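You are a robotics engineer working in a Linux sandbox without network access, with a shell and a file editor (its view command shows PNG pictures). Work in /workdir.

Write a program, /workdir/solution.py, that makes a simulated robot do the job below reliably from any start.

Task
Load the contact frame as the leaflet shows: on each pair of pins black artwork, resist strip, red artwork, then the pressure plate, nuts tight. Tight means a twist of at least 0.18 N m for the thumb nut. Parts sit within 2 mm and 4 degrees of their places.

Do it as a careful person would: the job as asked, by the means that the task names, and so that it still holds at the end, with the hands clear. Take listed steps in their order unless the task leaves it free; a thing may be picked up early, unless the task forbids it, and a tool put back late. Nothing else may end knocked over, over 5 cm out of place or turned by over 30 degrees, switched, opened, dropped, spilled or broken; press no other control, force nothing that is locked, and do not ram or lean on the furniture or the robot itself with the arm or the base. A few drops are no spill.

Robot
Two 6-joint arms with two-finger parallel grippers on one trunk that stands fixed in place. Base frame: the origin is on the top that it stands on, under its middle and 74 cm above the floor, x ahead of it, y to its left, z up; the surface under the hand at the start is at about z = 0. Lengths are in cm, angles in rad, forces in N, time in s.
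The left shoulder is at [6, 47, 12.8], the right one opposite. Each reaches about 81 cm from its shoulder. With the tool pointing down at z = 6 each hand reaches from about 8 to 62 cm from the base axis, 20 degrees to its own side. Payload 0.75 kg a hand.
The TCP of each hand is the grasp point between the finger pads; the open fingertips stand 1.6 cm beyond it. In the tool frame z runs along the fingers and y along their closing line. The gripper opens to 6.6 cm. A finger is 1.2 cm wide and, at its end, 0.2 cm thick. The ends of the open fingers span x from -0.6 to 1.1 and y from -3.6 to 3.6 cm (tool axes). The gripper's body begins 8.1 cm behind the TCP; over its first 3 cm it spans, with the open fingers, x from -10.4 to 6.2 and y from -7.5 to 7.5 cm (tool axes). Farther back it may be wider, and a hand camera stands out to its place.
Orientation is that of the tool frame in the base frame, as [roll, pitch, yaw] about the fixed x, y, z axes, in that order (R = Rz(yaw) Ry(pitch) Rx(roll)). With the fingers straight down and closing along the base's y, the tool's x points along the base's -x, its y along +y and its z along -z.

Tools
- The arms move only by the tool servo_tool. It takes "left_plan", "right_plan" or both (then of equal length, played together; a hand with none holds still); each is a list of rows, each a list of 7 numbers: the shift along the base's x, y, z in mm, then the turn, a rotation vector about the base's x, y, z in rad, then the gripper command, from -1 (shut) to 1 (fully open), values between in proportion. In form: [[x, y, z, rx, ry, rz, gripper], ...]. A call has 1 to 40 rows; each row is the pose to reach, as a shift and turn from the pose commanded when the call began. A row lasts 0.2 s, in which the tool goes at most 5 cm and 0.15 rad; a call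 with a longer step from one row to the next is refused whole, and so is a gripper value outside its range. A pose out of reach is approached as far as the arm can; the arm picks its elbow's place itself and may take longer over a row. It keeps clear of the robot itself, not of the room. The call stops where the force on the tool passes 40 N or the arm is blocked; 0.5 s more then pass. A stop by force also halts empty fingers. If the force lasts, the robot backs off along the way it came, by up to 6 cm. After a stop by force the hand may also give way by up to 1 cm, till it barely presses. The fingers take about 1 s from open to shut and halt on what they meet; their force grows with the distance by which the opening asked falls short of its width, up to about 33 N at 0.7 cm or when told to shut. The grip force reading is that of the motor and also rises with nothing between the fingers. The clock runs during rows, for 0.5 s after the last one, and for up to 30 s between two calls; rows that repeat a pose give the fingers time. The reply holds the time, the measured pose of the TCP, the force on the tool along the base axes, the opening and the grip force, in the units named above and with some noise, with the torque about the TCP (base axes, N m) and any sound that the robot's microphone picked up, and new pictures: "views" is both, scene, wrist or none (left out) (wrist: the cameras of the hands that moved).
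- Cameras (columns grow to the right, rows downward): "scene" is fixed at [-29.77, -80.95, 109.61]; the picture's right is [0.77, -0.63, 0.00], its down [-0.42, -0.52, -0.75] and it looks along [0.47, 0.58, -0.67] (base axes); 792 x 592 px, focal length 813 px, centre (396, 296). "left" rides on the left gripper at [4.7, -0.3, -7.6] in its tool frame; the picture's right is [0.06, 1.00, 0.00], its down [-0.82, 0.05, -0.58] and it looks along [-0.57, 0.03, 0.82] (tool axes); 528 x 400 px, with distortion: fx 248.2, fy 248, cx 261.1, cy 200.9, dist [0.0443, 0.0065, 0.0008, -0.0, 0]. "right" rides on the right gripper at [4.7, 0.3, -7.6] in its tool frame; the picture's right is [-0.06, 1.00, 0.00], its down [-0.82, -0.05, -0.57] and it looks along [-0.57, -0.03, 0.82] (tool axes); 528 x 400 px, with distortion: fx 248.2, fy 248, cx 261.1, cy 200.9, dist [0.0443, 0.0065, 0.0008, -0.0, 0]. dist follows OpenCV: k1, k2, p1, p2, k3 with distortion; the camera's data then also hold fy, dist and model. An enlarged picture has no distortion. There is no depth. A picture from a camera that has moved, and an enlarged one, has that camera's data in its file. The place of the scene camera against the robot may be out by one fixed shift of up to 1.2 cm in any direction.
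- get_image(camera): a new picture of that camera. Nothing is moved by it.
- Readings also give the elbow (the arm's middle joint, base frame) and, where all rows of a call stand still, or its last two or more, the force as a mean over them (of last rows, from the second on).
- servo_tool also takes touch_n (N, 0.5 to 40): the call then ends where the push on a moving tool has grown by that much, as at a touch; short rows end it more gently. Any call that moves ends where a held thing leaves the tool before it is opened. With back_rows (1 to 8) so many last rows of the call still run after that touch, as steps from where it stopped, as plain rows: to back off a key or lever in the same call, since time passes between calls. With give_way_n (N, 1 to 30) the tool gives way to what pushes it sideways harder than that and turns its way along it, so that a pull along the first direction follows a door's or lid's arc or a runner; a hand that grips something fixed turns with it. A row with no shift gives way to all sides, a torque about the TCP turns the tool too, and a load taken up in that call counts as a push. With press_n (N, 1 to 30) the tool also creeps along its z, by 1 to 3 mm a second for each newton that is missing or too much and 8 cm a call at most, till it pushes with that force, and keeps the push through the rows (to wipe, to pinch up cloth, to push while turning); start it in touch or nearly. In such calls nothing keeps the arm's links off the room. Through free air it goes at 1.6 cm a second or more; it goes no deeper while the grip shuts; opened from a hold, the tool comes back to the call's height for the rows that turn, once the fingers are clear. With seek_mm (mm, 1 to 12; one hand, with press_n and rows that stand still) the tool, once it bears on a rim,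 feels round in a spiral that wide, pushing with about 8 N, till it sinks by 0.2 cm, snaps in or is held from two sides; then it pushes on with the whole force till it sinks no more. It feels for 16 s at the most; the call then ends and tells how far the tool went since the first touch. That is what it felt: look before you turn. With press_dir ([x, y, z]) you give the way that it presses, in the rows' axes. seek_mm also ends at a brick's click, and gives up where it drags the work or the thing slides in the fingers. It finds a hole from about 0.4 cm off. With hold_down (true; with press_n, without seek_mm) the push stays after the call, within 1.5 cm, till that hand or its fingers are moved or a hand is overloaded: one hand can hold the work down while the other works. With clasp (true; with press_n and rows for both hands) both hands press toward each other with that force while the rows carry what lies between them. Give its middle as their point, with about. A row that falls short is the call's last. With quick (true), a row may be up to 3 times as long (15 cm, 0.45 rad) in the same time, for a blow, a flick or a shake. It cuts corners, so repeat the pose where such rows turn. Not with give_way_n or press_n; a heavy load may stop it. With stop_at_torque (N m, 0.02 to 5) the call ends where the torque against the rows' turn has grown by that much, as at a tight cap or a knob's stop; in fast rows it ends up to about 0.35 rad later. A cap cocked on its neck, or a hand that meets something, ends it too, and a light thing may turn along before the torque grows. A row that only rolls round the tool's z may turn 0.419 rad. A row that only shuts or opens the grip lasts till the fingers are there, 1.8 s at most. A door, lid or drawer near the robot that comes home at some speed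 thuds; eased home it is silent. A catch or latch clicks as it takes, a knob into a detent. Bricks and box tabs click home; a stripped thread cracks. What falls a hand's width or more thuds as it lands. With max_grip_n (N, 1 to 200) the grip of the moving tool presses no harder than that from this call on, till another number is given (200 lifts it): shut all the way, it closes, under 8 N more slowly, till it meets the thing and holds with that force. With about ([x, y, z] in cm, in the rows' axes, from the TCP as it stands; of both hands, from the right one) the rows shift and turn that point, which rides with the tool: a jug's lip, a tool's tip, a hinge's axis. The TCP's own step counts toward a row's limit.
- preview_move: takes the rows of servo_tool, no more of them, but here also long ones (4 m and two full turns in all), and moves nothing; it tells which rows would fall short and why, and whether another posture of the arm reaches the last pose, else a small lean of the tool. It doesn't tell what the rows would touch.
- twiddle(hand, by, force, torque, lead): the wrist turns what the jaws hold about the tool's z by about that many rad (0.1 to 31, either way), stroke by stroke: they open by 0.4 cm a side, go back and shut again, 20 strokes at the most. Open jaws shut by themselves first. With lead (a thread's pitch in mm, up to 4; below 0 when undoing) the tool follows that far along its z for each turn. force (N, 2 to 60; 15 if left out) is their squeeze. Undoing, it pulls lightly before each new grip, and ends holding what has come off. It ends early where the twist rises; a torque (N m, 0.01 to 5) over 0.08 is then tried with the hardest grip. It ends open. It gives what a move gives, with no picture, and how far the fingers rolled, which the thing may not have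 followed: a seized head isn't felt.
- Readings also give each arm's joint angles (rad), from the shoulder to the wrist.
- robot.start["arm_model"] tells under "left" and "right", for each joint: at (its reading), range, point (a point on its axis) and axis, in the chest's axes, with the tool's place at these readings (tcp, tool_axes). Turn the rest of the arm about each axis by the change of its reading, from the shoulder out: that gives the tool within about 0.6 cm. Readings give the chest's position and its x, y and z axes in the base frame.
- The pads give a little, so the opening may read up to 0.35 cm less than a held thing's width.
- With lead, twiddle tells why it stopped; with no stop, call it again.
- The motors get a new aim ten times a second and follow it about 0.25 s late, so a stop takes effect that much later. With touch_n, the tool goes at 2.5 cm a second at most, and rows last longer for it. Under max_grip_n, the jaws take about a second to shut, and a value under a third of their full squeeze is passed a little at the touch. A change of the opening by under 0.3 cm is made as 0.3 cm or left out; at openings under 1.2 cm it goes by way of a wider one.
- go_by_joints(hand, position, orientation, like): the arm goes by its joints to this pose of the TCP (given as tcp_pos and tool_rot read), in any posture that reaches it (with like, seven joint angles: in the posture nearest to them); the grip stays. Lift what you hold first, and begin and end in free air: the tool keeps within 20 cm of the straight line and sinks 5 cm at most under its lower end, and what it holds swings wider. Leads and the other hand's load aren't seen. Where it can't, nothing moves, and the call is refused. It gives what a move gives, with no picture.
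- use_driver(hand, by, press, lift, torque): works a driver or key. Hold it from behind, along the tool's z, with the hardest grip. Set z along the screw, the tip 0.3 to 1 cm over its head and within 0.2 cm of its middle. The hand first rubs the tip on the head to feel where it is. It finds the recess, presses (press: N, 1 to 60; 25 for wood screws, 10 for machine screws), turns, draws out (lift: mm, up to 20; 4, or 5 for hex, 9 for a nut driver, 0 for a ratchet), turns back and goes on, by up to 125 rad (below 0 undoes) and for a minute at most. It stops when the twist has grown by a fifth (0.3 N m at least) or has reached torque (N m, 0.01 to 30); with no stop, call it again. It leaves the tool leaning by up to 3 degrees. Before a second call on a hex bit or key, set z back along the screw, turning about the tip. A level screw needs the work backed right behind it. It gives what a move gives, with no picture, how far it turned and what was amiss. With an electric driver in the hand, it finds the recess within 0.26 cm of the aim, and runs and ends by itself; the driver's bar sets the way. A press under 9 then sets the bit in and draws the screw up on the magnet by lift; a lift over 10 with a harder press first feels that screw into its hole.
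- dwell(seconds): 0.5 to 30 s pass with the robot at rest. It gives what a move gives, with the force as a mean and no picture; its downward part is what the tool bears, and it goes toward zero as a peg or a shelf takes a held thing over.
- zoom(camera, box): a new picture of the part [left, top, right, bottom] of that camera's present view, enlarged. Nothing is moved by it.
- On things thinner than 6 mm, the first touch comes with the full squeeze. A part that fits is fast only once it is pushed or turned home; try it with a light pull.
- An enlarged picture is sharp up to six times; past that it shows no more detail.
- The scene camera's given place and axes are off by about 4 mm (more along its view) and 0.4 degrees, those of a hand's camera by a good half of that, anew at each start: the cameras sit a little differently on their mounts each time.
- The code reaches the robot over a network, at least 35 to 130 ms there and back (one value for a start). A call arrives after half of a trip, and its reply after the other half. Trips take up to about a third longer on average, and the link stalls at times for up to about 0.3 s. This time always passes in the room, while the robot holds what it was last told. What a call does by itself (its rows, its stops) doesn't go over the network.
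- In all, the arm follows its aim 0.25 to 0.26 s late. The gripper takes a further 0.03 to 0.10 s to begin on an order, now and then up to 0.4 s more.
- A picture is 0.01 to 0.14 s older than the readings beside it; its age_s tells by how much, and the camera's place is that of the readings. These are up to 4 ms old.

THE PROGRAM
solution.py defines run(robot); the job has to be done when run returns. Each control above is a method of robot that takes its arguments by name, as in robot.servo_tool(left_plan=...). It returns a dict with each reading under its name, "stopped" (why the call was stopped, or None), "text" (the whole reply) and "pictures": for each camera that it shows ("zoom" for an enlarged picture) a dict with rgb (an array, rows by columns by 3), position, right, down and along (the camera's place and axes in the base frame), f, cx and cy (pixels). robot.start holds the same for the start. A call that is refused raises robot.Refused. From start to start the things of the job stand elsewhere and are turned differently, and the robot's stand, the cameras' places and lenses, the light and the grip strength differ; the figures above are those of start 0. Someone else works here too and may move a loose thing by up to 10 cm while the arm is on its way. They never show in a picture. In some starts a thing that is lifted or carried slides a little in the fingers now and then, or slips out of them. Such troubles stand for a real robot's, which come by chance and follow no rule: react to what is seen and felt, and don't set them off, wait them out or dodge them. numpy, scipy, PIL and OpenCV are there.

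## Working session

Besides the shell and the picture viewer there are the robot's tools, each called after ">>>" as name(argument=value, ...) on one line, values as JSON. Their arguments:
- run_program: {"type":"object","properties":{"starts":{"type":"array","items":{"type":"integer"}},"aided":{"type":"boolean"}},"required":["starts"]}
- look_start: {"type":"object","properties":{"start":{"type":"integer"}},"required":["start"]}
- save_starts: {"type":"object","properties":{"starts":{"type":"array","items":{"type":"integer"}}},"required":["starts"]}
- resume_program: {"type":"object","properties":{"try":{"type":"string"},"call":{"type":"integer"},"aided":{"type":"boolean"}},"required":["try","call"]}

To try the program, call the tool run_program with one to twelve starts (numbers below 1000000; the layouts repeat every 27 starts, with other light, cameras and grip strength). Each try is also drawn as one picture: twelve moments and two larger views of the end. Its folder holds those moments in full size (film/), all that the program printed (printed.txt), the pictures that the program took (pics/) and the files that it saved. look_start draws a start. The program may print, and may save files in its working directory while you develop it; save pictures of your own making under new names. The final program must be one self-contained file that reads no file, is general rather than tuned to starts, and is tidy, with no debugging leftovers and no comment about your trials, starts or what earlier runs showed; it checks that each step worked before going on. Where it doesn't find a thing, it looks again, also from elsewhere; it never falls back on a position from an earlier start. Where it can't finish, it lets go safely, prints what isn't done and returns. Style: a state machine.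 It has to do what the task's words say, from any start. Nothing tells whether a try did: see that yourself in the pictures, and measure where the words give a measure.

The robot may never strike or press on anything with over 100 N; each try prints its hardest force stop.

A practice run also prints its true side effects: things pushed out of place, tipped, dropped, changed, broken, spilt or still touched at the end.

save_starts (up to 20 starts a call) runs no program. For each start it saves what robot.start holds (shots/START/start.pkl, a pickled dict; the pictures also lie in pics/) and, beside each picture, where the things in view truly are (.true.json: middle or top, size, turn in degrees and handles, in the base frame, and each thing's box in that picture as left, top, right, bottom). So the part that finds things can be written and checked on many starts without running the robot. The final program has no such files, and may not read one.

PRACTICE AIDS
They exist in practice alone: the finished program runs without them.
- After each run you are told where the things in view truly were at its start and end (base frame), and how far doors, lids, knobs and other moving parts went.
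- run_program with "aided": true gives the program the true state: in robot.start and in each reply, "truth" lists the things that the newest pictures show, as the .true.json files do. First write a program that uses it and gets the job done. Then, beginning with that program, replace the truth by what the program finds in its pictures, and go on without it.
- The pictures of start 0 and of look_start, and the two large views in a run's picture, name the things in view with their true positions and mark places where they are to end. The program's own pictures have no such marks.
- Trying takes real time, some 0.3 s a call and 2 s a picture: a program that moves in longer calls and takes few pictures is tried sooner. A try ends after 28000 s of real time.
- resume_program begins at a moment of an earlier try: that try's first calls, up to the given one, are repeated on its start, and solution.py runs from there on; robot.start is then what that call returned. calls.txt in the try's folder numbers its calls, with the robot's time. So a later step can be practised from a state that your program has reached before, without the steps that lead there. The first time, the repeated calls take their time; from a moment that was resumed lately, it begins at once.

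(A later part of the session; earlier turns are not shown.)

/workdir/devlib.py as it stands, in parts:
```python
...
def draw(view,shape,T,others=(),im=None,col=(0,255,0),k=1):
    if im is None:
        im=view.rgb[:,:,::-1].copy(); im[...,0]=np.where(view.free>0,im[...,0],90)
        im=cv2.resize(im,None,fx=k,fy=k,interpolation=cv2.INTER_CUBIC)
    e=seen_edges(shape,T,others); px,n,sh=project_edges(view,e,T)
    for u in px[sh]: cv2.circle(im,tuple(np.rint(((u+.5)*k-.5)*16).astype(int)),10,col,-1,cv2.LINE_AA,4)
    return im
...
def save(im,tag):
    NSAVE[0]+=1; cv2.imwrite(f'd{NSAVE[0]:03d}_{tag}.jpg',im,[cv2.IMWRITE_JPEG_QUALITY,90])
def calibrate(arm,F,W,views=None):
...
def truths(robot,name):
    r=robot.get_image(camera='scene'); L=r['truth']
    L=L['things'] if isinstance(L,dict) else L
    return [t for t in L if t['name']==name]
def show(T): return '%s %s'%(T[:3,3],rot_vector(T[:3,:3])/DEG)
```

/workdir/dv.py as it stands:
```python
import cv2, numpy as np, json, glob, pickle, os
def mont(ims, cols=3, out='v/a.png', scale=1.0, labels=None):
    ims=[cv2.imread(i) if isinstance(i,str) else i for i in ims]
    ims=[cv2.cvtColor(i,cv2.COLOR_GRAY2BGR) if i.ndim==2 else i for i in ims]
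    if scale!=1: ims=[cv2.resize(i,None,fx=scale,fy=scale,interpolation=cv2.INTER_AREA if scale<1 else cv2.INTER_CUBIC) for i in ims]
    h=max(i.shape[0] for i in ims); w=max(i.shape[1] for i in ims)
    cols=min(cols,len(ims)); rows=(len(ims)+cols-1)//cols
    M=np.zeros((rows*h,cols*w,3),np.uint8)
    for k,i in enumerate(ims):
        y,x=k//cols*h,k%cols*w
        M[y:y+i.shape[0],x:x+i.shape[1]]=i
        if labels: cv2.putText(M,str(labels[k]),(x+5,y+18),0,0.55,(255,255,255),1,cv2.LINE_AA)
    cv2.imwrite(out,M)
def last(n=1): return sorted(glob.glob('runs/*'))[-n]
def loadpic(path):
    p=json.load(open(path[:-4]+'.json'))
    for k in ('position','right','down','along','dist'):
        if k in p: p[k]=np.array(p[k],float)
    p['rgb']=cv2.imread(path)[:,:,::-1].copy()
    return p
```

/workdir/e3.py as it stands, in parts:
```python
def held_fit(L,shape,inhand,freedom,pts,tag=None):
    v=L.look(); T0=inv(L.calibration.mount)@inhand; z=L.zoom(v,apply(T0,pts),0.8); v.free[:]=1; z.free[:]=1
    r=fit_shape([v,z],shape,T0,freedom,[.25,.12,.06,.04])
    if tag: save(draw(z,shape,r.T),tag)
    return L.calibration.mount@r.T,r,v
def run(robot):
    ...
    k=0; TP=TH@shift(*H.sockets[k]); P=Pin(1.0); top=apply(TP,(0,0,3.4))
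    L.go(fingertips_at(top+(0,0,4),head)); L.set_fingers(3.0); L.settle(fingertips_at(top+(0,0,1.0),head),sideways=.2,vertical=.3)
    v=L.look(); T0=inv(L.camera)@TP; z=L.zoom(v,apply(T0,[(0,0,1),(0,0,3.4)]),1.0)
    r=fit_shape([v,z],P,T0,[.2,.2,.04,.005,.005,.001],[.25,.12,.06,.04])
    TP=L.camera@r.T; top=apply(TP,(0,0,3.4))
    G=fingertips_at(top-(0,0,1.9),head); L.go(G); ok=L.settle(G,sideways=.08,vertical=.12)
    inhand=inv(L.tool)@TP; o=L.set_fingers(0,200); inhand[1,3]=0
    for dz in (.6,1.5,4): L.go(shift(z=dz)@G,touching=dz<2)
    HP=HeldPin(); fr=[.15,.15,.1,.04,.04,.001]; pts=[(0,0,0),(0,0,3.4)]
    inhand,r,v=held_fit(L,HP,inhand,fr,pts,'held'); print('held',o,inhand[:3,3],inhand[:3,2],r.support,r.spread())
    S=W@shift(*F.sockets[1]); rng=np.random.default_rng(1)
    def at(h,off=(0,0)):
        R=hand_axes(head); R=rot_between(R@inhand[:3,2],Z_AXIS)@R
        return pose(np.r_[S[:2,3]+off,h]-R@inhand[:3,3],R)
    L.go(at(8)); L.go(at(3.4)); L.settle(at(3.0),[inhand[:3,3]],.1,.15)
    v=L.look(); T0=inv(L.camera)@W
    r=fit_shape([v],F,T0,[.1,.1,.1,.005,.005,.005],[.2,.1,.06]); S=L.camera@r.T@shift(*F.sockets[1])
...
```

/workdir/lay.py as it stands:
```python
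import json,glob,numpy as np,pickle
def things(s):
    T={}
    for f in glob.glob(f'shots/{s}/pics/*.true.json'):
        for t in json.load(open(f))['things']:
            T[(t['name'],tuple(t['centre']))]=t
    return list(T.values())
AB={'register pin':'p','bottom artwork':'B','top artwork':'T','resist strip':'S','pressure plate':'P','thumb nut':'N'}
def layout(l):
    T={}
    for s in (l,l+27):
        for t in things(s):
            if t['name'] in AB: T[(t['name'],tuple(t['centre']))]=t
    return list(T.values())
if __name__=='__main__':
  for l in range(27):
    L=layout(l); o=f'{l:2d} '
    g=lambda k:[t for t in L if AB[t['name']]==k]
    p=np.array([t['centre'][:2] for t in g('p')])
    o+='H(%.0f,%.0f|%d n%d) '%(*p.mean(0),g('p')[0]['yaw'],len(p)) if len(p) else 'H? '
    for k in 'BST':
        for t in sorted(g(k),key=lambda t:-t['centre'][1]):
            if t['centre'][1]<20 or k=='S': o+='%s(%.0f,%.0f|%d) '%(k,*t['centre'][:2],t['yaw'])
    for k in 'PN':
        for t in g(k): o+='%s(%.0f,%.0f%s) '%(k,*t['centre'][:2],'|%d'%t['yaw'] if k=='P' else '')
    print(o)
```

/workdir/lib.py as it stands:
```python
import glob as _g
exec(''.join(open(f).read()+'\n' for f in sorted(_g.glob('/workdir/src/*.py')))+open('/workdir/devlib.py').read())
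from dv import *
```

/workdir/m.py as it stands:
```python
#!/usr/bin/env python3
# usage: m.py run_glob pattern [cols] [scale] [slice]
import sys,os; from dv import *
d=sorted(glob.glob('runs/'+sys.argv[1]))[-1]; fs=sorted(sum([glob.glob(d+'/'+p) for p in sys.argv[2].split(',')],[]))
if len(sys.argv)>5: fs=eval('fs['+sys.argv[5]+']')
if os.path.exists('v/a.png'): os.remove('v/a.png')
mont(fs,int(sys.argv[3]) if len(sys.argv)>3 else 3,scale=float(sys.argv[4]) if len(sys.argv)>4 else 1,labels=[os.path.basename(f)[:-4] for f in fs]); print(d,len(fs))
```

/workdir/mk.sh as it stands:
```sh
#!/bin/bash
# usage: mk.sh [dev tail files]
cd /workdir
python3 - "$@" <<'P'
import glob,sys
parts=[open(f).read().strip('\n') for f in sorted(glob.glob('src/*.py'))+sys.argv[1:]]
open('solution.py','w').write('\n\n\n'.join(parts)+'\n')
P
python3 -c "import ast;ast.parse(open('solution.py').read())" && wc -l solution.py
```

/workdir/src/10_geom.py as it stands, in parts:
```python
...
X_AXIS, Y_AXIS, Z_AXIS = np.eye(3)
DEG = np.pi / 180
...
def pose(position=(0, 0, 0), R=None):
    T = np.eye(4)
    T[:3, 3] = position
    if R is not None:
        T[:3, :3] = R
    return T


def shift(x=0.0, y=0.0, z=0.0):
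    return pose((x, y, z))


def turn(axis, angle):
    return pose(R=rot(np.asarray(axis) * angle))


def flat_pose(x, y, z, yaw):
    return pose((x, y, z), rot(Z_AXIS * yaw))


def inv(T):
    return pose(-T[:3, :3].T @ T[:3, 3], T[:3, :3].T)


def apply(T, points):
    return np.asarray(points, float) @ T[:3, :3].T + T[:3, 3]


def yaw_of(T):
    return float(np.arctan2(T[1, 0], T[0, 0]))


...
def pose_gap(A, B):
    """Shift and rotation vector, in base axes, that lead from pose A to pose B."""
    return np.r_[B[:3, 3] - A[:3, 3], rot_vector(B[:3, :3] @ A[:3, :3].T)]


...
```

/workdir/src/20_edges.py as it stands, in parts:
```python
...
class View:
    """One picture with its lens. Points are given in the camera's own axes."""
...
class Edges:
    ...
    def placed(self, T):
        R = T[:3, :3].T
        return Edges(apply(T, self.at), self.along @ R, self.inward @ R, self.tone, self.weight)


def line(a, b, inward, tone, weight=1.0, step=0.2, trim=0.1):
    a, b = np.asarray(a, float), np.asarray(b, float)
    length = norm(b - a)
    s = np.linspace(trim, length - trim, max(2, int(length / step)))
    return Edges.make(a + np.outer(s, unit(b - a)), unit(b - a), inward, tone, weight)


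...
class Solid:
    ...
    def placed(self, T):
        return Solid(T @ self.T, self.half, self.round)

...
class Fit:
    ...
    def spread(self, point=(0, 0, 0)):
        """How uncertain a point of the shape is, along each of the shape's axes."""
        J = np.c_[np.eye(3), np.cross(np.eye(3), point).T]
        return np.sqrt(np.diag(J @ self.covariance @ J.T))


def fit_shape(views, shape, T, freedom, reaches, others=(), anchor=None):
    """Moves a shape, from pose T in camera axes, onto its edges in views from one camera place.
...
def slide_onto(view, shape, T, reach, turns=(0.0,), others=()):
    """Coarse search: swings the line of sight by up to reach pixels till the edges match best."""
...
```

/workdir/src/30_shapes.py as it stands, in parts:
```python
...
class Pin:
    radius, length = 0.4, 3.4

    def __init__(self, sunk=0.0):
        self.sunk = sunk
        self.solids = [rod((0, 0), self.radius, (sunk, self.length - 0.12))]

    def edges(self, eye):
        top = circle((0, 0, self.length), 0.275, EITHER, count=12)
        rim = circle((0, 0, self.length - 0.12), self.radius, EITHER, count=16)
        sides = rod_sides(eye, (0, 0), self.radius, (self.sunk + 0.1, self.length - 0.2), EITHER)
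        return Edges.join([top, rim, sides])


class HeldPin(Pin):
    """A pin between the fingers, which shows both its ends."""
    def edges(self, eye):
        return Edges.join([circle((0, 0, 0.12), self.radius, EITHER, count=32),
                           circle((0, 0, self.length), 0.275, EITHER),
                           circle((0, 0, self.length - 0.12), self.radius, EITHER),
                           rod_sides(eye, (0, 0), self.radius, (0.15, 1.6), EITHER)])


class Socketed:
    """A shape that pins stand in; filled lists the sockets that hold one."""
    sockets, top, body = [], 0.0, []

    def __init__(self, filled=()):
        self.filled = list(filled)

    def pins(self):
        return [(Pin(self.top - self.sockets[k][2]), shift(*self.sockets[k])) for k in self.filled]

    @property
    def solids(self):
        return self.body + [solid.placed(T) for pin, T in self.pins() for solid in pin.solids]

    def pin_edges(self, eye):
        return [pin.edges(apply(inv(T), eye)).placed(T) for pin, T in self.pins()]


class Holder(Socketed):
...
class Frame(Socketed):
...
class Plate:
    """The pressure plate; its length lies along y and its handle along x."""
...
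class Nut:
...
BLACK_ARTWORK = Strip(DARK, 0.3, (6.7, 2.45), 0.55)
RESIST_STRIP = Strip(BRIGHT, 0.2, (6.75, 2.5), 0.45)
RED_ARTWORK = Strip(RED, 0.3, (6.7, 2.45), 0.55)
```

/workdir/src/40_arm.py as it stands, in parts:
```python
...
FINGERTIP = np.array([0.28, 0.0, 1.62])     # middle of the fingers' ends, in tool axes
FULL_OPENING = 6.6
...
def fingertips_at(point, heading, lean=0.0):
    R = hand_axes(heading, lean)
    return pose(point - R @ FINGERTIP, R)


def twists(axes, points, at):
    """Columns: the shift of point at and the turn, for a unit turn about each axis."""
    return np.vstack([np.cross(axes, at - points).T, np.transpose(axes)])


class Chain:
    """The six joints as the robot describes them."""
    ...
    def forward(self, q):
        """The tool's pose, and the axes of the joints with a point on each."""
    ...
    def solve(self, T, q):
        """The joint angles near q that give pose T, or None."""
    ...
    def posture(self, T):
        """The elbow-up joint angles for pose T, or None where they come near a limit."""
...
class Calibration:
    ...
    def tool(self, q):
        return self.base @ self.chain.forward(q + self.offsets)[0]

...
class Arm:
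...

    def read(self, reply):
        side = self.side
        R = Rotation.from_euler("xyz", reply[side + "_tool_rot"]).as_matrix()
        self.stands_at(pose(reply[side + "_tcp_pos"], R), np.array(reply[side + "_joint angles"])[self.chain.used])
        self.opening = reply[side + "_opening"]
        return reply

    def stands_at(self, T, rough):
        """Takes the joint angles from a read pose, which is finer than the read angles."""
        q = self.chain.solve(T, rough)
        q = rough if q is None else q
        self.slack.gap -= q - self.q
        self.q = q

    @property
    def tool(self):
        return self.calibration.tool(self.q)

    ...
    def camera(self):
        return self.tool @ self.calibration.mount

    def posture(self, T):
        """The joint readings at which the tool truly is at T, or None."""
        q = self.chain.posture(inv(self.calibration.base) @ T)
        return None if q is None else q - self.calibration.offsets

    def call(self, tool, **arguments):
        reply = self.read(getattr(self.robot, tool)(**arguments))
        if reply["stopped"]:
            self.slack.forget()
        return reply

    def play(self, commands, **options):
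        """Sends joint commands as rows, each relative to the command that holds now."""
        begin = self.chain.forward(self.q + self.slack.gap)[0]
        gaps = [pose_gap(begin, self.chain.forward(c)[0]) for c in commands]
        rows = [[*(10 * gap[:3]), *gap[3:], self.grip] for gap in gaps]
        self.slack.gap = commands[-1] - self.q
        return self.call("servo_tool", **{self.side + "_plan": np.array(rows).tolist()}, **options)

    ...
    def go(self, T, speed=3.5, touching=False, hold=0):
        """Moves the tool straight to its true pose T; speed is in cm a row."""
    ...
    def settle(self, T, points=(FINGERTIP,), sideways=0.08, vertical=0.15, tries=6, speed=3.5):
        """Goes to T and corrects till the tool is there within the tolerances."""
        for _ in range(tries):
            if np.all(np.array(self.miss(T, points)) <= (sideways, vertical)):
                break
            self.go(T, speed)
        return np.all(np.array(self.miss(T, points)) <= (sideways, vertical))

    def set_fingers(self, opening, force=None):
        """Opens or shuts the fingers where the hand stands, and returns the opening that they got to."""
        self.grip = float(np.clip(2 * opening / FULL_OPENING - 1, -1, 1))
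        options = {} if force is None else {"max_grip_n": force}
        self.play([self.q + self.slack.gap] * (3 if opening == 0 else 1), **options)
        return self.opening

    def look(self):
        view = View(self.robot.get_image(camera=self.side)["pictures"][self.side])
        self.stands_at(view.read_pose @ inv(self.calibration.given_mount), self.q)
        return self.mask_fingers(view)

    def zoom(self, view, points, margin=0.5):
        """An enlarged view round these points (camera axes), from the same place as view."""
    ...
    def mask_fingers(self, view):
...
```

```bash
cd /workdir && cat > t3.py <<'E'
from lib import *
st,LOG=pickle.load(open(f'runs/006_start0/log.pkl','rb')); M=[]
for tag,p,R,r in LOG:
    if 'left' not in r['pictures']: continue
    T=pose(r['left_tcp_pos'],Rotation.from_euler('xyz',r['left_tool_rot']).as_matrix())
    pic=dict(r['pictures']['left'],rgb=np.zeros((4,4,3),np.uint8)); m=inv(T)@View(pic).read_pose; M.append(m[:3,3])
print(((np.array(M)-np.median(M,0))*10).T.round(1)[:,:24])
D=pickle.load(open('runs/013_start0/log.pkl','rb')); ch=Chain(pickle.load(open('shots/0/start.pkl','rb')),'left')
T0=ch.forward(D[0][1])[0]
G=np.array([pose_gap(T0,ch.forward(q)[0]) for c,q in D])*([10]*3+[1e3]*3); print(G[:14].T.round(1)); print(G[27:39].T.round(1))
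E
python3 t3.py
```

```text
[[-0.2 -0.1  0.3  0.4  0.6  0.8  0.6  0.7  0.4  0.1 -0.  -0.   0.  -0.1  0.5  0.   0.5  0.5  0.8  0.7  0.5  0.8  0.5  0.2]
 [ 0.8  0.2  0.2  0.3  0.  -0.3 -0.6 -0.8 -1.  -1.3 -1.4 -1.3 -1.3 -1.2 -1.2 -1.1 -1.  -0.8 -0.8 -0.4 -0.4 -0.2  0.2  0.1]
 [ 0.3  0.2  0.   0.   0.2  0.1  0.4  0.4  0.2 -0.2 -0.3  0.2 -0.3  0.2  0.  -0.3 -0.1 -0.   0.1 -0.4  0.1  0.5 -0.3  0.2]]
[[ 0.  -0.   0.3  0.3  0.3  0.3  0.4  0.4  0.4  0.4  0.5  0.5  0.5  0.5]
 [ 0.   0.  -0.4 -0.4 -0.4 -0.4 -0.3 -0.3 -0.3 -0.3 -0.3 -0.3 -0.3 -0.2]
 [ 0.   0.1  0.4  0.5  0.6  0.6  0.7  0.7  0.8  0.8  0.8  0.9  0.9  1. ]
 [ 0.  -0.  -0.  -0.   0.  -0.  -0.  -0.  -0.  -0.  -0.  -0.  -0.  -0. ]
 [ 0.  -0.  -0.  -0.   0.   0.   0.   0.   0.   0.   0.   0.   0.   0. ]
 [ 0.  -0.  -0.  -0.   0.  -0.  -0.  -0.  -0.  -0.  -0.  -0.  -0.  -0. ]]
[[ -1.2  -1.1  -1.   -0.7  -0.7  -0.9  -0.9  -0.9  -1.2  -1.2  -1.1  -1.1]
 [ -2.6  -2.5  -2.7  -3.1  -3.   -2.8  -2.9  -2.7  -2.7  -2.7  -2.9  -3. ]
 [  2.3   1.8   1.5   1.3   1.1   1.   -0.1  -0.9  -1.8  -2.1  -2.8  -3.2]
 [ -7.7  -4.9  -4.9  -6.3  -6.3  -6.3  -4.9  -3.4  -2.   -2.    0.1   0.1]
 [  5.    5.    5.    3.6   3.6   3.6   5.    7.8   9.2   9.2   9.9   9.9]
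 [ -9.   -9.   -9.   -9.   -9.   -9.   -9.  -11.  -11.  -11.  -11.  -11. ]]
```

```bash
cd /workdir && python3 - <<'E'
s=open('src/40_arm.py').read()
a=s.index("    def read(self, reply):"); b=s.index("    @property\n    def tool(self)")
s=s[:a]+'''    def read(self, reply):
        """Takes the joint angles that best agree with both the read angles and the read pose."""
        side = self.side
        R = Rotation.from_euler("xyz", reply[side + "_tool_rot"]).as_matrix()
        q = np.array(reply[side + "_joint angles"])[self.chain.used]
        T, axes, points = self.chain.forward(q)
        trust = np.array([0.04] * 3 + [0.7] * 3)
        J = twists(axes, points, T[:3, 3]) * trust[:, None]
        gap = pose_gap(T, pose(reply[side + "_tcp_pos"], R)) * trust
        q = q + np.linalg.solve(J.T @ J + np.eye(6), J.T @ gap)
        self.slack.gap -= q - self.q
        self.q, self.opening = q, reply[side + "_opening"]
        return reply

'''+s[b:]
s=s.replace('''        view = View(self.robot.get_image(camera=self.side)["pictures"][self.side])
        self.stands_at(view.read_pose @ inv(self.calibration.given_mount), self.q)
        return self.mask_fingers(view)
''','''        self.call("dwell", seconds=0.5)
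        return self.mask_fingers(View(self.robot.get_image(camera=self.side)["pictures"][self.side]))
''')
s=s.replace('''    def set_fingers(''','''    def dip_slope(self, point):
        """How a tool point moves for each radian of the shoulder alone."""
        _, axes, points = self.chain.forward(self.q + self.calibration.offsets)
        base = self.calibration.base
        return np.cross(base[:3, :3] @ axes[1], apply(self.tool, point) - apply(base, points[1]))

    def dip(self, depth, point):
        """Lowers the tool by the shoulder alone. Friction holds the other joints, so it keeps its line."""
        travel = np.eye(6)[1] * depth / -self.dip_slope(point)[2]
        gap = np.sign(travel) * self.slack.width
        self.play([self.q + gap + travel * share for share in (0.0, 0.5, 1.0)])

    def set_fingers(''')
open('src/40_arm.py','w').write(s)
s=open('src/30_shapes.py').read()
s=s.replace("radius, length = 0.4, 3.4","radius, length = 0.397, 3.4")
open('src/30_shapes.py','w').write(s)
s=open('e3.py').read()
a=s.index("    log=[]")
s=s[:a]+'''    log=[]
    for i in range(36):
        tip=inhand[:3,3]; a=rng.uniform(0,6.3); off=np.array([np.cos(a),np.sin(a)])*[0,.06,.12][i%3]
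        d=L.dip_slope(tip); d=d[:2]/-d[2]; t0=L.robot.dwell(seconds=.5)['t']
        L.settle(at(2.56,off-d*.2),[tip],.035,.08,tries=10); e0=apply(L.tool,tip)-np.r_[S[:2,3],2.4]; t1=L.robot.dwell(seconds=.5)['t']
        L.dip(e0[2]+.4,tip); e1=apply(L.tool,tip)-np.r_[S[:2,3],2.4]
        L.go(shift(z=2.8-apply(L.tool,tip)[2])@L.tool,touching=True)
        inhand,r,v=held_fit(L,HP,inhand,[.1,.1,.03,.04,.04,.001],pts)
        r=fit_shape([L.mask_fingers(v)],F,inv(L.camera)@W,[.1,.1,.1,.005,.005,.005],[.2,.1,.06]); S=L.camera@r.T@shift(*F.sockets[1])
        print(i,int(t1-t0),((e0[:2]+d*e0[2])*10).round(1),(e0[2]*10).round(1),(e1*10).round(1),'IN' if e1[2]<-.18 else '--',inhand[:3,3],(inhand[0,2]/DEG).round(1),S[:3,3])
    L.settle(at(2.6),[tip],.05,.1); L.go(at(1.5),touching=True); L.set_fingers(2.5); L.go(shift(z=4)@L.tool)
'''
s=s.replace("fr=[.15,.15,.1,.04,.04,.001]","fr=[.15,.15,.04,.04,.04,.001]")
open('e3.py','w').write(s)
E
./mk.sh devlib.py e3.py
```

```text
894 solution.py
```

>>> run_program(starts=[0], aided=true)

```text
start 0: the program ran to its end; ended at 439 s after 562 calls; force stops 0; side effects: none; picture: runs/014_start0/film.png
truly, at the start (base frame, cm): register pin middle [19.0, 43.6, 2.1], turned 84.0 degrees; register pin middle [18.6, 39.7, 2.1], turned 84.0 degrees; register pin middle [18.1, 35.7, 2.1], turned 84.0 degrees; register pin middle [17.7, 31.7, 2.1], turned 84.0 degrees; bottom artwork middle [32.4, 40.2, 1.6], turned 8.0 degrees; resist strip middle [48.2, 42.5, 1.5], turned 8.0 degrees; top artwork middle [40.3, 41.4, 1.6], turned 8.0 degrees; bottom artwork middle [38.1, -6.3, 1.6], turned -22.0 degrees; resist strip middle [30.7, -3.3, 1.5], turned -22.0 degrees; top artwork middle [45.5, -9.3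, 1.6], turned -22.0 degrees; pressure plate middle [47.8, 19.4, 1.7], turned -87.0 degrees; thumb nut middle [16.1, -6.4, 0.8], turned -75.0 degrees; thumb nut middle [17.9, 14.1, 0.8], turned 142.0 degrees; leaflet middle [59.9, -51.0, 13.3], turned -90.0 degrees; spacer sleeve middle [42.5, -33.0, 1.6], turned 90.0 degrees; spacer sleeve middle [36.5, -33.0, 1.6], turned 90.0 degrees
truly, at the end (base frame, cm): register pin middle [19.0, 43.6, 2.1], turned 84.0 degrees; register pin middle [18.6, 39.6, 2.1], turned 84.0 degrees; register pin middle [18.2, 35.6, 2.1], turned 84.0 degrees; register pin middle [36.6, 14.0, 2.9], turned 86.0 degrees; bottom artwork middle [32.4, 40.2, 1.6], turned 8.0 degrees; resist strip middle [48.2, 42.5, 1.5], turned 8.0 degrees; top artwork middle [40.3, 41.4, 1.6], turned 8.0 degrees; bottom artwork middle [38.1, -6.3, 1.6], turned -22.0 degrees; resist strip middle [30.7, -3.3, 1.5], turned -22.0 degrees; top artwork middle [45.5, -9.3, 1.6], turned -22.0 degrees; pressure plate middle [47.8, 19.4, 1.7], turned -87.0 degrees; thumb nut middle [16.1, -6.4, 0.8], turned -75.0 degrees; thumb nut middle [17.9, 14.1, 0.8], turned 142.0 degrees; contact frame base middle [31.0, 19.0, 2.7], turned -90.0 degrees; artwork rest middle [38.1, -6.3, 0.7], turned -112.0 degrees; leaflet middle [59.9, -51.0, 13.3], turned -90.0 degrees
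 ] -0.1 [-1.1  0.1 -0.5] -- [0.08 0.   3.17] 0.2 [36.61 13.98  1.23]
7 8 [ 1.7 -0.6] 3.8 [ 2.4 -0.5 -0.1] -- [0.07 0.   3.18] 0.2 [36.6  13.99  1.24]
8 5 [-1.  -0.6] 1.8 [-1.1 -0.2 -0.6] -- [0.07 0.   3.19] 0.2 [36.6  13.99  1.23]
9 2 [-0.2  0. ] 1.6 [ 0.1 -0.3 -1.5] -- [ 0.07 -0.    3.19] 0.2 [36.59 14.    1.22]
10 8 [-0.1 -0.9] 1.4 [-0.1 -0.8 -1.3] -- [ 0.07 -0.    3.19] 0.1 [36.61 13.98  1.23]
11 1 [-1.2 -0.2] 2.2 [-1.4 -0.4 -0.4] -- [ 0.07 -0.    3.2 ] 0.1 [36.61 13.99  1.24]
12 5 [-0.2  0. ] 1.5 [-0.1 -0.1 -1.3] -- [ 0.07 -0.01  3.2 ] 0.1 [36.63 13.99  1.23]
13 7 [ 0.2 -0.8] 1.3 [-0.1 -0.3 -2.9] IN [ 0.07 -0.    3.2 ] 0.1 [36.61 13.99  1.2 ]
14 4 [-0.4  0.9] 1.9 [-0.2  0.3 -1.1] -- [ 0.07 -0.    3.2 ] 0.1 [36.59 13.98  1.23]
15 8 [ 0.2 -1.5] 2.4 [ 0.2 -0.8 -1.6] -- [ 0.07 -0.01  3.2 ] 0.1 [36.6  13.98  1.23]
16 6 [0.2 0.1] 0.9 [ 0.2  0.1 -1.7] -- [ 0.07 -0.01  3.2 ] 0.1 [36.61 13.98  1.25]
17 2 [-1.   0.9] 1.9 [-1.   1.5 -0.5] -- [0.07 0.   3.2 ] 0.1 [36.62 13.98  1.21]
18 3 [0.1 0.2] 1.4 [ 0.1  0.2 -1.7] -- [0.07 0.   3.21] 0.1 [36.6  13.98  1.23]
19 8 [-0.9  0. ] 0.8 [-1.7  1.  -0.5] -- [ 0.06 -0.    3.21] 0.1 [36.61 13.99  1.22]
20 5 [ 0.2 -1. ] 1.4 [-0.1 -0.4 -1.6] -- [ 0.06 -0.    3.21] 0.1 [36.6  13.98  1.24]
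21 8 [-1.1 -0.4] 0.8 [-1.6 -0.2 -0.3] -- [ 0.06 -0.    3.21] 0.1 [36.63 13.99  1.22]
22 8 [-0.2  0.7] 1.0 [-0.5  0.8 -1.1] -- [ 0.07 -0.    3.21] 0.0 [36.59 13.99  1.23]
23 7 [ 1.4 -0.5] 0.9 [ 1.  -1.  -1.6] -- [ 0.06 -0.    3.21] 0.1 [36.62 13.97  1.23]
24 8 [0.5 1.1] 1.8 [ 0.7  1.4 -0.8] -- [ 0.06 -0.01  3.21] 0.1 [36.61 13.99  1.24]
25 5 [ 0.3 -0.6] 1.4 [-0.3  0.  -1.6] -- [ 0.06 -0.    3.21] 0.1 [36.6  14.    1.23]
26 8 [-1.9 -1. ] 1.9 [-1.9 -1.  -0.6] -- [0.06 0.   3.21] 0.1 [36.61 14.01  1.22]
27 3 [-0.3 -0.1] 2.1 [ 0.3  0.3 -1.4] -- [ 0.06 -0.    3.21] 0.1 [36.6  13.98  1.23]
28 8 [0.5 0.7] 0.6 [ 0.5  1.3 -0.5] -- [ 0.07 -0.    3.21] 0.1 [36.6  14.    1.24]
29 8 [0.8 1.1] 0.3 [ 1.1  0.7 -0.8] -- [ 0.08 -0.01  3.22] 0.3 [36.6  13.98  1.24]
30 8 [ 0.1 -1.4] 2.6 [ 0.1 -0.7 -1.2] -- [ 0.08 -0.    3.23] 0.2 [36.59 13.98  1.23]
31 4 [0.4 0.4] 1.2 [ 0.4  0.7 -1. ] -- [ 0.07 -0.01  3.24] 0.2 [36.6  13.98  1.23]
32 2 [-0.7 -0.7] 0.9 [-0.4 -0.9 -1. ] -- [ 0.07 -0.    3.25] 0.2 [36.61 13.98  1.23]
33 8 [0.6 0.5] 1.4 [ 0.5  0.  -1.7] -- [ 0.07 -0.01  3.25] 0.2 [36.61 13.99  1.24]
34 4 [-0.5 -0.3] 2.4 [ 0.1 -0.3 -3.2] IN [ 0.07 -0.01  3.26] 0.2 [36.61 14.    1.25]
35 8 [1.4 0.1] 0.8 [ 1.1  0.3 -1.2] -- [ 0.07 -0.01  3.26] 0.2 [36.61 13.99  1.23]
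```

```bash
cd /workdir && python3 - <<'E'
s=open('src/40_arm.py').read()
a=s.index("    def dip(self"); b=s.index("    def set_fingers(")
s=s[:a]+'''    def dip(self, depth, point, wiggle=0.0):
        """Lowers the tool by the shoulder alone, so that friction holds the other joints in line.

        With wiggle (cm) the waist and wrist then circle, which lets a chamfer draw the part in.
        """
        travel = np.eye(6)[1] * depth / -self.dip_slope(point)[2]
        low = self.q + np.sign(travel) * self.slack.width + travel
        commands = [low - travel * share for share in (1.0, 0.6, 0.3, 0.0)]
        if wiggle:
            swing = self.slack.width + wiggle / np.array([40, 40, 35, 20, 22, 6])
            commands += [low + swing * (np.cos(a), 0, 0, 0, np.sin(a), np.cos(1.5 * a))
                         for a in np.arange(8) * np.pi / 2] + [low]
        self.play(commands)

'''+s[b:]
open('src/40_arm.py','w').write(s)
s=open('e3.py').read()
s=s.replace("[tip],.035,.08,tries=10)","[tip],.07,.1,tries=6)").replace("at(2.56,off","at(2.58,off").replace("range(36)","range(27)").replace("[0,.06,.12]","[0,.08,.15]")
s=s.replace("L.dip(e0[2]+.4,tip); e1=apply(L.tool,tip)-np.r_[S[:2,3],2.4]","L.dip(e0[2]+.8,tip); e1=apply(L.tool,tip)-np.r_[S[:2,3],2.4]; e2=e1\n        if e1[2]>-.35: L.dip(e1[2]+.8,tip,.05); e2=apply(L.tool,tip)-np.r_[S[:2,3],2.4]")
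s=s.replace("'IN' if e1[2]<-.18 else '--',inhand[:3,3],(inhand[0,2]/DEG).round(1),S[:3,3])","'IN' if e1[2]<-.35 else '-- %s'%(e2*10).round(1),(inhand[0,2]/DEG).round(1))")
s=s.replace("L.go(shift(z=2.8-","L.go(shift(z=2.9-")
open('e3.py','w').write(s)
E
./mk.sh devlib.py e3.py
```

```text
903 solution.py
```

>>> run_program(starts=[0], aided=true)

```text
start 0: the program ran to its end; ended at 324 s after 362 calls; force stops 0; side effects: none; picture: runs/015_start0/film.png
truly, at the start (base frame, cm): register pin middle [19.0, 43.6, 2.1], turned 84.0 degrees; register pin middle [18.6, 39.7, 2.1], turned 84.0 degrees; register pin middle [18.1, 35.7, 2.1], turned 84.0 degrees; register pin middle [17.7, 31.7, 2.1], turned 84.0 degrees; bottom artwork middle [32.4, 40.2, 1.6], turned 8.0 degrees; resist strip middle [48.2, 42.5, 1.5], turned 8.0 degrees; top artwork middle [40.3, 41.4, 1.6], turned 8.0 degrees; bottom artwork middle [38.1, -6.3, 1.6], turned -22.0 degrees; resist strip middle [30.7, -3.3, 1.5], turned -22.0 degrees; top artwork middle [45.5, -9.3, 1.6], turned -22.0 degrees; pressure plate middle [47.8, 19.4, 1.7], turned -87.0 degrees; thumb nut middle [16.1, -6.4, 0.8], turned -75.0 degrees; thumb nut middle [17.9, 14.1, 0.8], turned 142.0 degrees; leaflet middle [59.9, -51.0, 13.3], turned -90.0 degrees; spacer sleeve middle [42.5, -33.0, 1.6], turned 90.0 degrees; spacer sleeve middle [36.5, -33.0, 1.6], turned 90.0 degrees
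truly, at the end (base frame, cm): register pin middle [19.0, 43.6, 2.1], turned 84.0 degrees; register pin middle [18.5, 39.6, 2.1], turned 84.0 degrees; register pin middle [18.1, 35.6, 2.1], turned 84.0 degrees; register pin middle [36.6, 14.0, 2.9], turned 86.0 degrees; bottom artwork middle [32.4, 40.2, 1.6], turned 8.0 degrees; resist strip middle [48.2, 42.5, 1.5], turned 8.0 degrees; top artwork middle [40.3, 41.4, 1.6], turned 8.0 degrees; bottom artwork middle [38.1, -6.3, 1.6], turned -22.0 degrees; resist strip middle [30.7, -3.3, 1.5], turned -22.0 degrees; top artwork middle [45.5, -9.3, 1.6], turned -22.0 degrees; pressure plate middle [47.8, 19.4, 1.7], turned -87.0 degrees; thumb nut middle [16.1, -6.4, 0.8], turned -75.0 degrees; thumb nut middle [17.9, 14.1, 0.8], turned 142.0 degrees; contact frame base middle [31.0, 19.0, 2.7], turned -90.0 degrees; artwork rest middle [38.1, -6.3, 0.7], turned -112.0 degrees; leaflet middle [59.9, -51.0, 13.3], turned -90.0 degrees
offsets [ 0.22 -0.59  0.61 -0.58 -0.16  3.92]
held 0.67 [0.38 0.   3.18] [-0.01 -0.   -1.  ] 0.7507203227923365 [0.01 0.01 0.03]
0 1 [-0. -0.] 1.8 [-0.3  0.3 -5.2] IN -1.0
1 5 [ 1.7 -0.9] 3.2 [ 1.6 -1.   0.2] -- [ 1.9 -1.3  0.3] -0.6
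2 1 [1.2 1.7] 2.0 [1.2 1.7 0.2] -- [ 0.3  0.3 -4.1] -0.7
3 5 [0.3 0.4] 0.3 [ 0.1  0.3 -4.9] IN -0.7
4 2 [-0.4  0.2] 1.6 [ 0.   0.2 -4.7] IN -0.6
5 2 [-1.1  0.1] 1.4 [-0.6  0.7 -0.9] -- [ 0.   0.1 -4.3] -0.6
6 1 [0.  0.5] 1.7 [-0.2  0.7 -1.1] -- [-0.   0.3 -6. ] -0.6
7 4 [-0.4  0.6] 2.0 [ 0.2  0.1 -1.1] -- [ 0.4  0.  -6.2] -0.0
8 4 [-1.6 -0.5] 2.0 [-0.1  0.1 -5.1] IN 0.1
9 5 [ 0.1 -0.6] 1.9 [ 0.2  0.  -6.6] IN 0.1
10 5 [-0.3 -0.6] 1.3 [-0.1  0.  -6.4] IN 0.4
11 3 [-1.2 -0.7] 2.7 [-0.   0.5 -5.6] IN 0.9
12 3 [-0.2 -0.4] 1.4 [-0.2  0.2 -5.4] IN 0.9
13 2 [-0.2 -1.1] 0.9 [-0.  -1.7  0.2] -- [ 0.3 -2.   0.4] 0.8
14 3 [-0.8  0.9] 0.9 [-0.8  0.6 -1. ] -- [-0.6  0.3 -5.3] 1.0
15 5 [ 0.8 -0.2] 2.4 [-0.1  0.3 -5.3] IN 1.3
16 5 [ 1.3 -0.2] 3.3 [ 0.7 -0.7 -1.3] -- [-0.1 -0.  -8.5] 1.3
17 1 [-0.9  1.2] 1.1 [-2.  1. -0.] -- [-2.2  0.9 -0.1] 1.3
18 5 [ 2.6 -1. ] 3.6 [ 2.8 -1.4 -0.4] -- [ 3.1 -1.7 -0.2] 1.2
19 3 [0.1 0.5] 2.3 [ 0.1 -0.  -4.9] IN 1.3
20 3 [ 0. -1.] 1.1 [-0.3 -0.1 -5.9] IN 1.4
21 1 [ 0.5 -0.4] 1.6 [-0.   0.  -7.3] IN 1.3
22 3 [-0.8  0.5] 2.1 [-0.3  0.3 -4.5] IN 1.3
23 5 [1.6 0.1] 0.7 [ 2.  -0.8 -0.3] -- [ 2.2 -1.2 -0.2] 1.3
24 2 [ 0.  -0.1] 1.1 [-0.   0.4 -6. ] IN 1.4
25 4 [ 0.5 -0.7] 2.0 [ 0.1  0.1 -7.8] IN 2.1
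26 5 [-1.9 -1.1] 1.2 [-1.7 -1.2 -0.1] -- [-1.6 -1.3 -0.3] 2.0
```

```bash
cd /workdir && python3 - <<'E'
from lay import *
import collections
S=collections.defaultdict(set)
for s in range(40):
    for t in things(s):
        if t['name'] not in AB: S[t['name']].add((s%27,tuple(t['centre']),tuple(t['size']),t['yaw']))
for k,v in S.items():
    u=sorted(set(x[1:] for x in v)); print(k,len(u),u[:3])
print(sorted(x for x in S['leaflet'] if x[1][1]>-40))
E
python3 m.py '015*' 'film/*' 2 0.9 '[1,6]' 2>/dev/null || ls runs/015_start0/film
```

```text
leaflet 1 [((59.9, -51.0, 13.3), (42.0, 19.3, 26.5), -90.0)]
spacer sleeve 2 [((36.5, -33.0, 1.6), (1.8, 1.7, 2.0), 90.0), ((42.5, -33.0, 1.6), (1.8, 1.7, 2.0), 90.0)]
artwork rest 13 [((32.9, -4.3, 0.7), (8.3, 23.0, 1.4), -104.0), ((35.4, -4.0, 0.7), (8.3, 23.0, 1.4), -103.0), ((36.3, -3.6, 0.7), (8.3, 23.0, 1.4), -87.0)]
contact frame base 1 [((31.0, 19.0, 2.7), (24.0, 16.0, 5.4), -90.0)]
thick washer 2 [((24.5, -22.0, 1.8), (2.5, 2.4, 0.4), 90.0), ((30.5, -22.0, 1.8), (2.5, 2.4, 0.4), 90.0)]
star nut 2 [((36.5, -22.0, 1.5), (3.2, 3.2, 1.8), -90.0), ((42.5, -22.0, 1.5), (3.2, 3.2, 1.8), -90.0)]
bellows cup 1 [((30.5, -27.5, 2.0), (2.9, 2.9, 2.7), -90.0)]
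register pin holder 1 [((22.9, 43.1, 0.7), (15.6, 2.8, 1.4), -103.0)]
[]
00_0s.png
01_18s.png
02_40s.png
03_63s.png
04_82s.png
05_104s.png
06_127s.png
07_158s.png
08_187s.png
09_234s.png
10_276s.png
11_324s.png
```

```bash
cd /workdir && cat > src/50_kinds.py <<'E'
# ---------------------------------------------------------------------------
# The kinds of part, how each is taken, and where it goes on the frame
# ---------------------------------------------------------------------------

TWO_WAYS = (0.0, np.pi)
ANY_WAY = tuple(np.arange(24) * np.pi / 12)


@dataclass(eq=False)
class Kind:
    name: str
    shape: object
    height: float
    marks: tuple                # the points that have to meet their holes, pins or studs
    turns: tuple = TWO_WAYS     # turns about its upright that leave it the same
    tips: float = 0.0           # height on the part to which the fingertips go
    lean: float = 0.0
    width: float = 0.0          # what the fingers close on
    opening: float = FULL_OPENING
    force: float = 200.0

    @property
    def round(self):
        return self.turns is ANY_WAY


def strip_kind(name, shape):
    marks = tuple((x, 0, 0) for x in shape.holes)
    return Kind(name, shape, shape.top, marks, tips=-0.3, lean=20 * DEG, width=5.0, force=15.0)


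PIN = Kind("register pin", Pin(), Pin.length, ((0, 0, 0),), ANY_WAY, tips=1.55, width=0.8, opening=2.8)
BLACK = strip_kind("black artwork", BLACK_ARTWORK)
RESIST = strip_kind("resist strip", RESIST_STRIP)
RED_FILM = strip_kind("red artwork", RED_ARTWORK)
PLATE = Kind("pressure plate", Plate(), Plate.handle_top, tuple((0, y, 0) for y in Frame.studs),
             tips=1.3, lean=15 * DEG, width=1.4, opening=4.0)
NUT = Kind("thumb nut", Nut(), Nut.top, ((0, 0, 0),), ANY_WAY, tips=0.35, width=2.55, opening=4.8, force=20.0)
FRAME = Kind("contact frame", None, Frame.stud_top, tuple(Frame.sockets))
HOLDER = Kind("pin holder", None, 3.8, tuple(Holder.sockets))


@dataclass(eq=False)
class Part:
    kind: Kind
    T: np.ndarray
    shape: object = None

    def __post_init__(self):
        self.shape = self.shape or self.kind.shape

    @property
    def at(self):
        return self.T[:3, 3]


@dataclass(eq=False)
class Seat:
    """A part's place in the frame's axes."""
    kind: Kind
    at: tuple
    entry: float    # how far above that place it first meets its hole, pins or studs
    let_go: float   # how far above that place the fingers open
    part: Part = None


def seats_in_order():
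    pin_top, level = Frame.sockets[0][2] + Pin.length, Frame.top
    seats = [Seat(PIN, at, Frame.top - at[2], 0.15) for at in Frame.sockets]
    for kind in (BLACK, RESIST, RED_FILM):
        seats += [Seat(kind, (0, y, level), pin_top - level, 0.7) for y in Frame.beds]
        level += kind.height
    seats.append(Seat(PLATE, (0, 0, level), Frame.stud_top - level, 0.0))
    level += Plate.top
    return seats + [Seat(NUT, (0, y, level), Frame.stud_top - level, 0.0) for y in Frame.studs]
E
cat >> devlib.py <<'E'
_fit=fit_shape; DEBUG={'on':True}
def fit_shape(views,shape,T,freedom,reaches,others=(),anchor=None):
    r=_fit(views,shape,T,freedom,reaches,others,anchor)
    if DEBUG['on']:
        im=draw(views[-1],shape,r.T,others); cv2.putText(im,'%.2f n%d'%(r.support,r.count),(380,18),0,.55,(255,255,255),1,cv2.LINE_AA)
        save(im,type(shape).__name__)
    return r
def layout_part(robot,name,pick):
    L=truths(robot,name); t=pick(L); z=t['foot_top_z'][0]
    return flat_pose(*t['centre'][:2],z,(t['yaw']+90)*DEG)
E
cat > e5.py <<'E'
TRAVEL=11.0
class Cell:
    def __init__(s,robot):
        s.robot=robot; s.L=Arm(robot,'left'); s.frame=Part(FRAME,shift(31,19,0),Frame()); s.seats=seats_in_order(); s.held=None
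    def solids(s,arm,but=None):
        P=[(x.part,s.frame.T@shift(*x.at)) for x in s.seats if x.part and x.kind is not PIN]+[(s.frame,s.frame.T)]
        if s.held: P.append((s.held,arm.tool@s.inhand))
        return [so.placed(inv(arm.camera)@T) for p,T in P if p is not but for so in p.shape.solids]
    def travel(s,arm,T):
        low=lambda T:apply(T,FINGERTIP)[2]
        up=lambda T:shift(z=max(0,TRAVEL-low(T)))@T
        if low(arm.tool)<TRAVEL-1.5: arm.go(up(arm.tool))
        if low(T)<TRAVEL-1.5: arm.go(up(T))
        arm.go(T)
    def best(s,arm,poses):
        o=[(abs(q[5]),i) for i,T in enumerate(poses) for q in [arm.posture(T)] if q is not None]
        return min(o)[1]
    def refit(s,arm,part,wide,zoom=False,free=(1,1,.15,.015,.015,.1)):
        v=arm.look(); T0=inv(arm.camera)@part.T; views=[v]; oth=s.solids(arm,part)
        if zoom: views.append(arm.zoom(v,apply(T0,part.shape.edges(inv(T0)[:3,3]).at)))
        T=slide_onto(v,part.shape,T0,16,(-.04,0,.04),oth) if wide else T0
        r=fit_shape(views,part.shape,T,free,[.5,.3,.15,.08] if wide else [.25,.12,.07],oth,T0); part.T=arm.camera@r.T
        print('  see',part.kind.name,show(inv(T0)@r.T),'%.2f'%r.support,r.count); return r
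    def grasp_pose(s,part,a):
        k=part.kind; return fingertips_at(apply(part.T,(0,0,k.tips)),yaw_of(part.T)+a,k.lean)
    def pick(s,arm,part):
        k=part.kind; a=k.turns[s.best(arm,[s.grasp_pose(part,a) for a in k.turns])]; over=k.height-k.tips+.8
        s.travel(arm,shift(z=over+5)@s.grasp_pose(part,a)); arm.set_fingers(k.opening); s.refit(arm,part,True,k.round,free=(1,1,.05,.005,.005,.001) if k.round else (1,1,.15,.015,.015,.1))
        arm.go(shift(z=over)@s.grasp_pose(part,a)); s.refit(arm,part,False,k.round,free=(.3,.3,.04,.005,.005,.001) if k.round else (.3,.3,.1,.01,.01,.03))
        G=s.grasp_pose(part,a); arm.settle(shift(z=over-.4)@G,sideways=.15,vertical=.3); arm.go(G); ok=arm.settle(G,sideways=.12,vertical=.12)
        s.inhand=inv(arm.tool)@part.T; o=arm.set_fingers(0,k.force); s.inhand[1,3]=0; s.held=part
        for dz in (.6,1.6,4): arm.go(shift(z=dz)@G,touching=dz<2)
        print('pick',k.name,ok,o); s.measure(arm,True)
    def measure(s,arm,first=False,view=None):
        part=s.held; k=part.kind; v=view or arm.look(); T0=inv(arm.calibration.mount)@s.inhand; views=[v]; sh=HeldPin() if k is PIN else part.shape
        if k.round:
            views=[copy.copy(v),arm.zoom(v,apply(T0,sh.edges(inv(T0)[:3,3]).at))]
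            for x in views: x.free=np.ones_like(x.free)
        r=fit_shape(views,sh,T0,[.1,.1,.04,.04,.04,.001] if k.round else [.2,.1,.1,.03,.06,.03],[.4,.25,.12,.06] if first else [.25,.12,.06]); s.inhand=arm.calibration.mount@r.T
        print('  held',show(inv(T0)@r.T),'%.2f'%r.support,r.count,r.spread(k.marks[0])); return v
    def seat_pose(s,seat,a,h):
        k=seat.kind; P=s.frame.T@shift(*seat.at)@shift(z=h)@turn(Z_AXIS,a)
        return P@inv(s.inhand)
    def place(s,arm,seat,release=True):
        k=seat.kind; a=k.turns[s.best(arm,[s.seat_pose(seat,a,seat.entry) for a in k.turns])]
        s.travel(arm,s.seat_pose(seat,a,seat.entry+3)); s.refit(arm,s.frame,False,free=(.3,.3,.15,.008,.008,.02))
        for attempt in range(6):
            arm.go(s.seat_pose(seat,a,seat.entry+.7),touching=attempt>0); s.measure(arm); s.refit(arm,s.frame,False,free=(.05,.05,.05,.003,.003,.005))
            marks=apply(s.inhand,k.marks); mid=marks.mean(0); d=arm.dip_slope(mid); d=d/-d[2]*(1,1,0)
            err=lambda:apply(arm.tool,marks)-apply(s.seat_pose(seat,a,seat.entry),marks)
            arm.settle(shift(*(-d*.22))@s.seat_pose(seat,a,seat.entry+.2),marks,.07,.1); e0=err()
            arm.dip(e0[:,2].mean()+.8,mid); e1=err()
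            if e1[:,2].max()>-.35: arm.dip(e1[:,2].mean()+.8,mid,.05)
            e2=err(); print(' try',(e0*10).round(1).tolist(),(e1[:,2]*10).round(1),(e2*10).round(1).tolist())
            if not k.round: s.measure(arm); marks=apply(s.inhand,k.marks); e2=err(); print('   then',(e2*10).round(1).tolist())
            if e2[:,2].max()<-.25 or k is NUT: break
        if not release: return
        h=seat.entry+e2[:,2].mean()
        while h>seat.let_go+.01:
            h=max(h-.6,seat.let_go); arm.go(s.seat_pose(seat,a,h),touching=True)
        print('  down',(err()+(0,0,seat.entry)).round(2).tolist())
        arm.set_fingers(k.width+1.2); arm.go(shift(z=4)@arm.tool); s.held=None
def run(robot):
    tr=truths(robot,'register pin'); pins=np.array([t['centre'] for t in tr]); yaw=tr[0]['yaw']*DEG
    near=lambda L:max(L,key=lambda t:t['centre'][1])
    P={k:Part(k,layout_part(robot,n,near)) for k,n in((BLACK,'bottom artwork'),(RESIST,'resist strip'),(RED_FILM,'top artwork'),(PLATE,'pressure plate'),(NUT,'thumb nut'))}
    P2={k:Part(k,layout_part(robot,n,lambda L:min(L,key=lambda t:t['centre'][1]))) for k,n in((BLACK,'bottom artwork'),(RESIST,'resist strip'),(RED_FILM,'top artwork'),(NUT,'thumb nut'))}
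    C=Cell(robot); L=C.L; DEBUG['on']=False; calibrate(L,C.frame.shape,C.frame.T)
    for i,seat in enumerate(C.seats[:11]):
        DEBUG['on']=i>=4; k=seat.kind
        part=Part(PIN,flat_pose(*pins[i][:2],.4,0),Pin(1.0)) if k is PIN else P2[k] if i in(4,6,8) else P[k]
        C.pick(L,part); C.place(L,seat); seat.part=part
        if k is PIN: C.frame.shape.filled.append(i)
        else: part.T=C.frame.T@shift(*seat.at); C.refit(L,part,False,free=(.3,.3,.3,.03,.03,.03))
    C.pick(L,P[NUT]); C.place(L,C.seats[11],False)
E
./mk.sh devlib.py e5.py
```

```text
1023 solution.py
```

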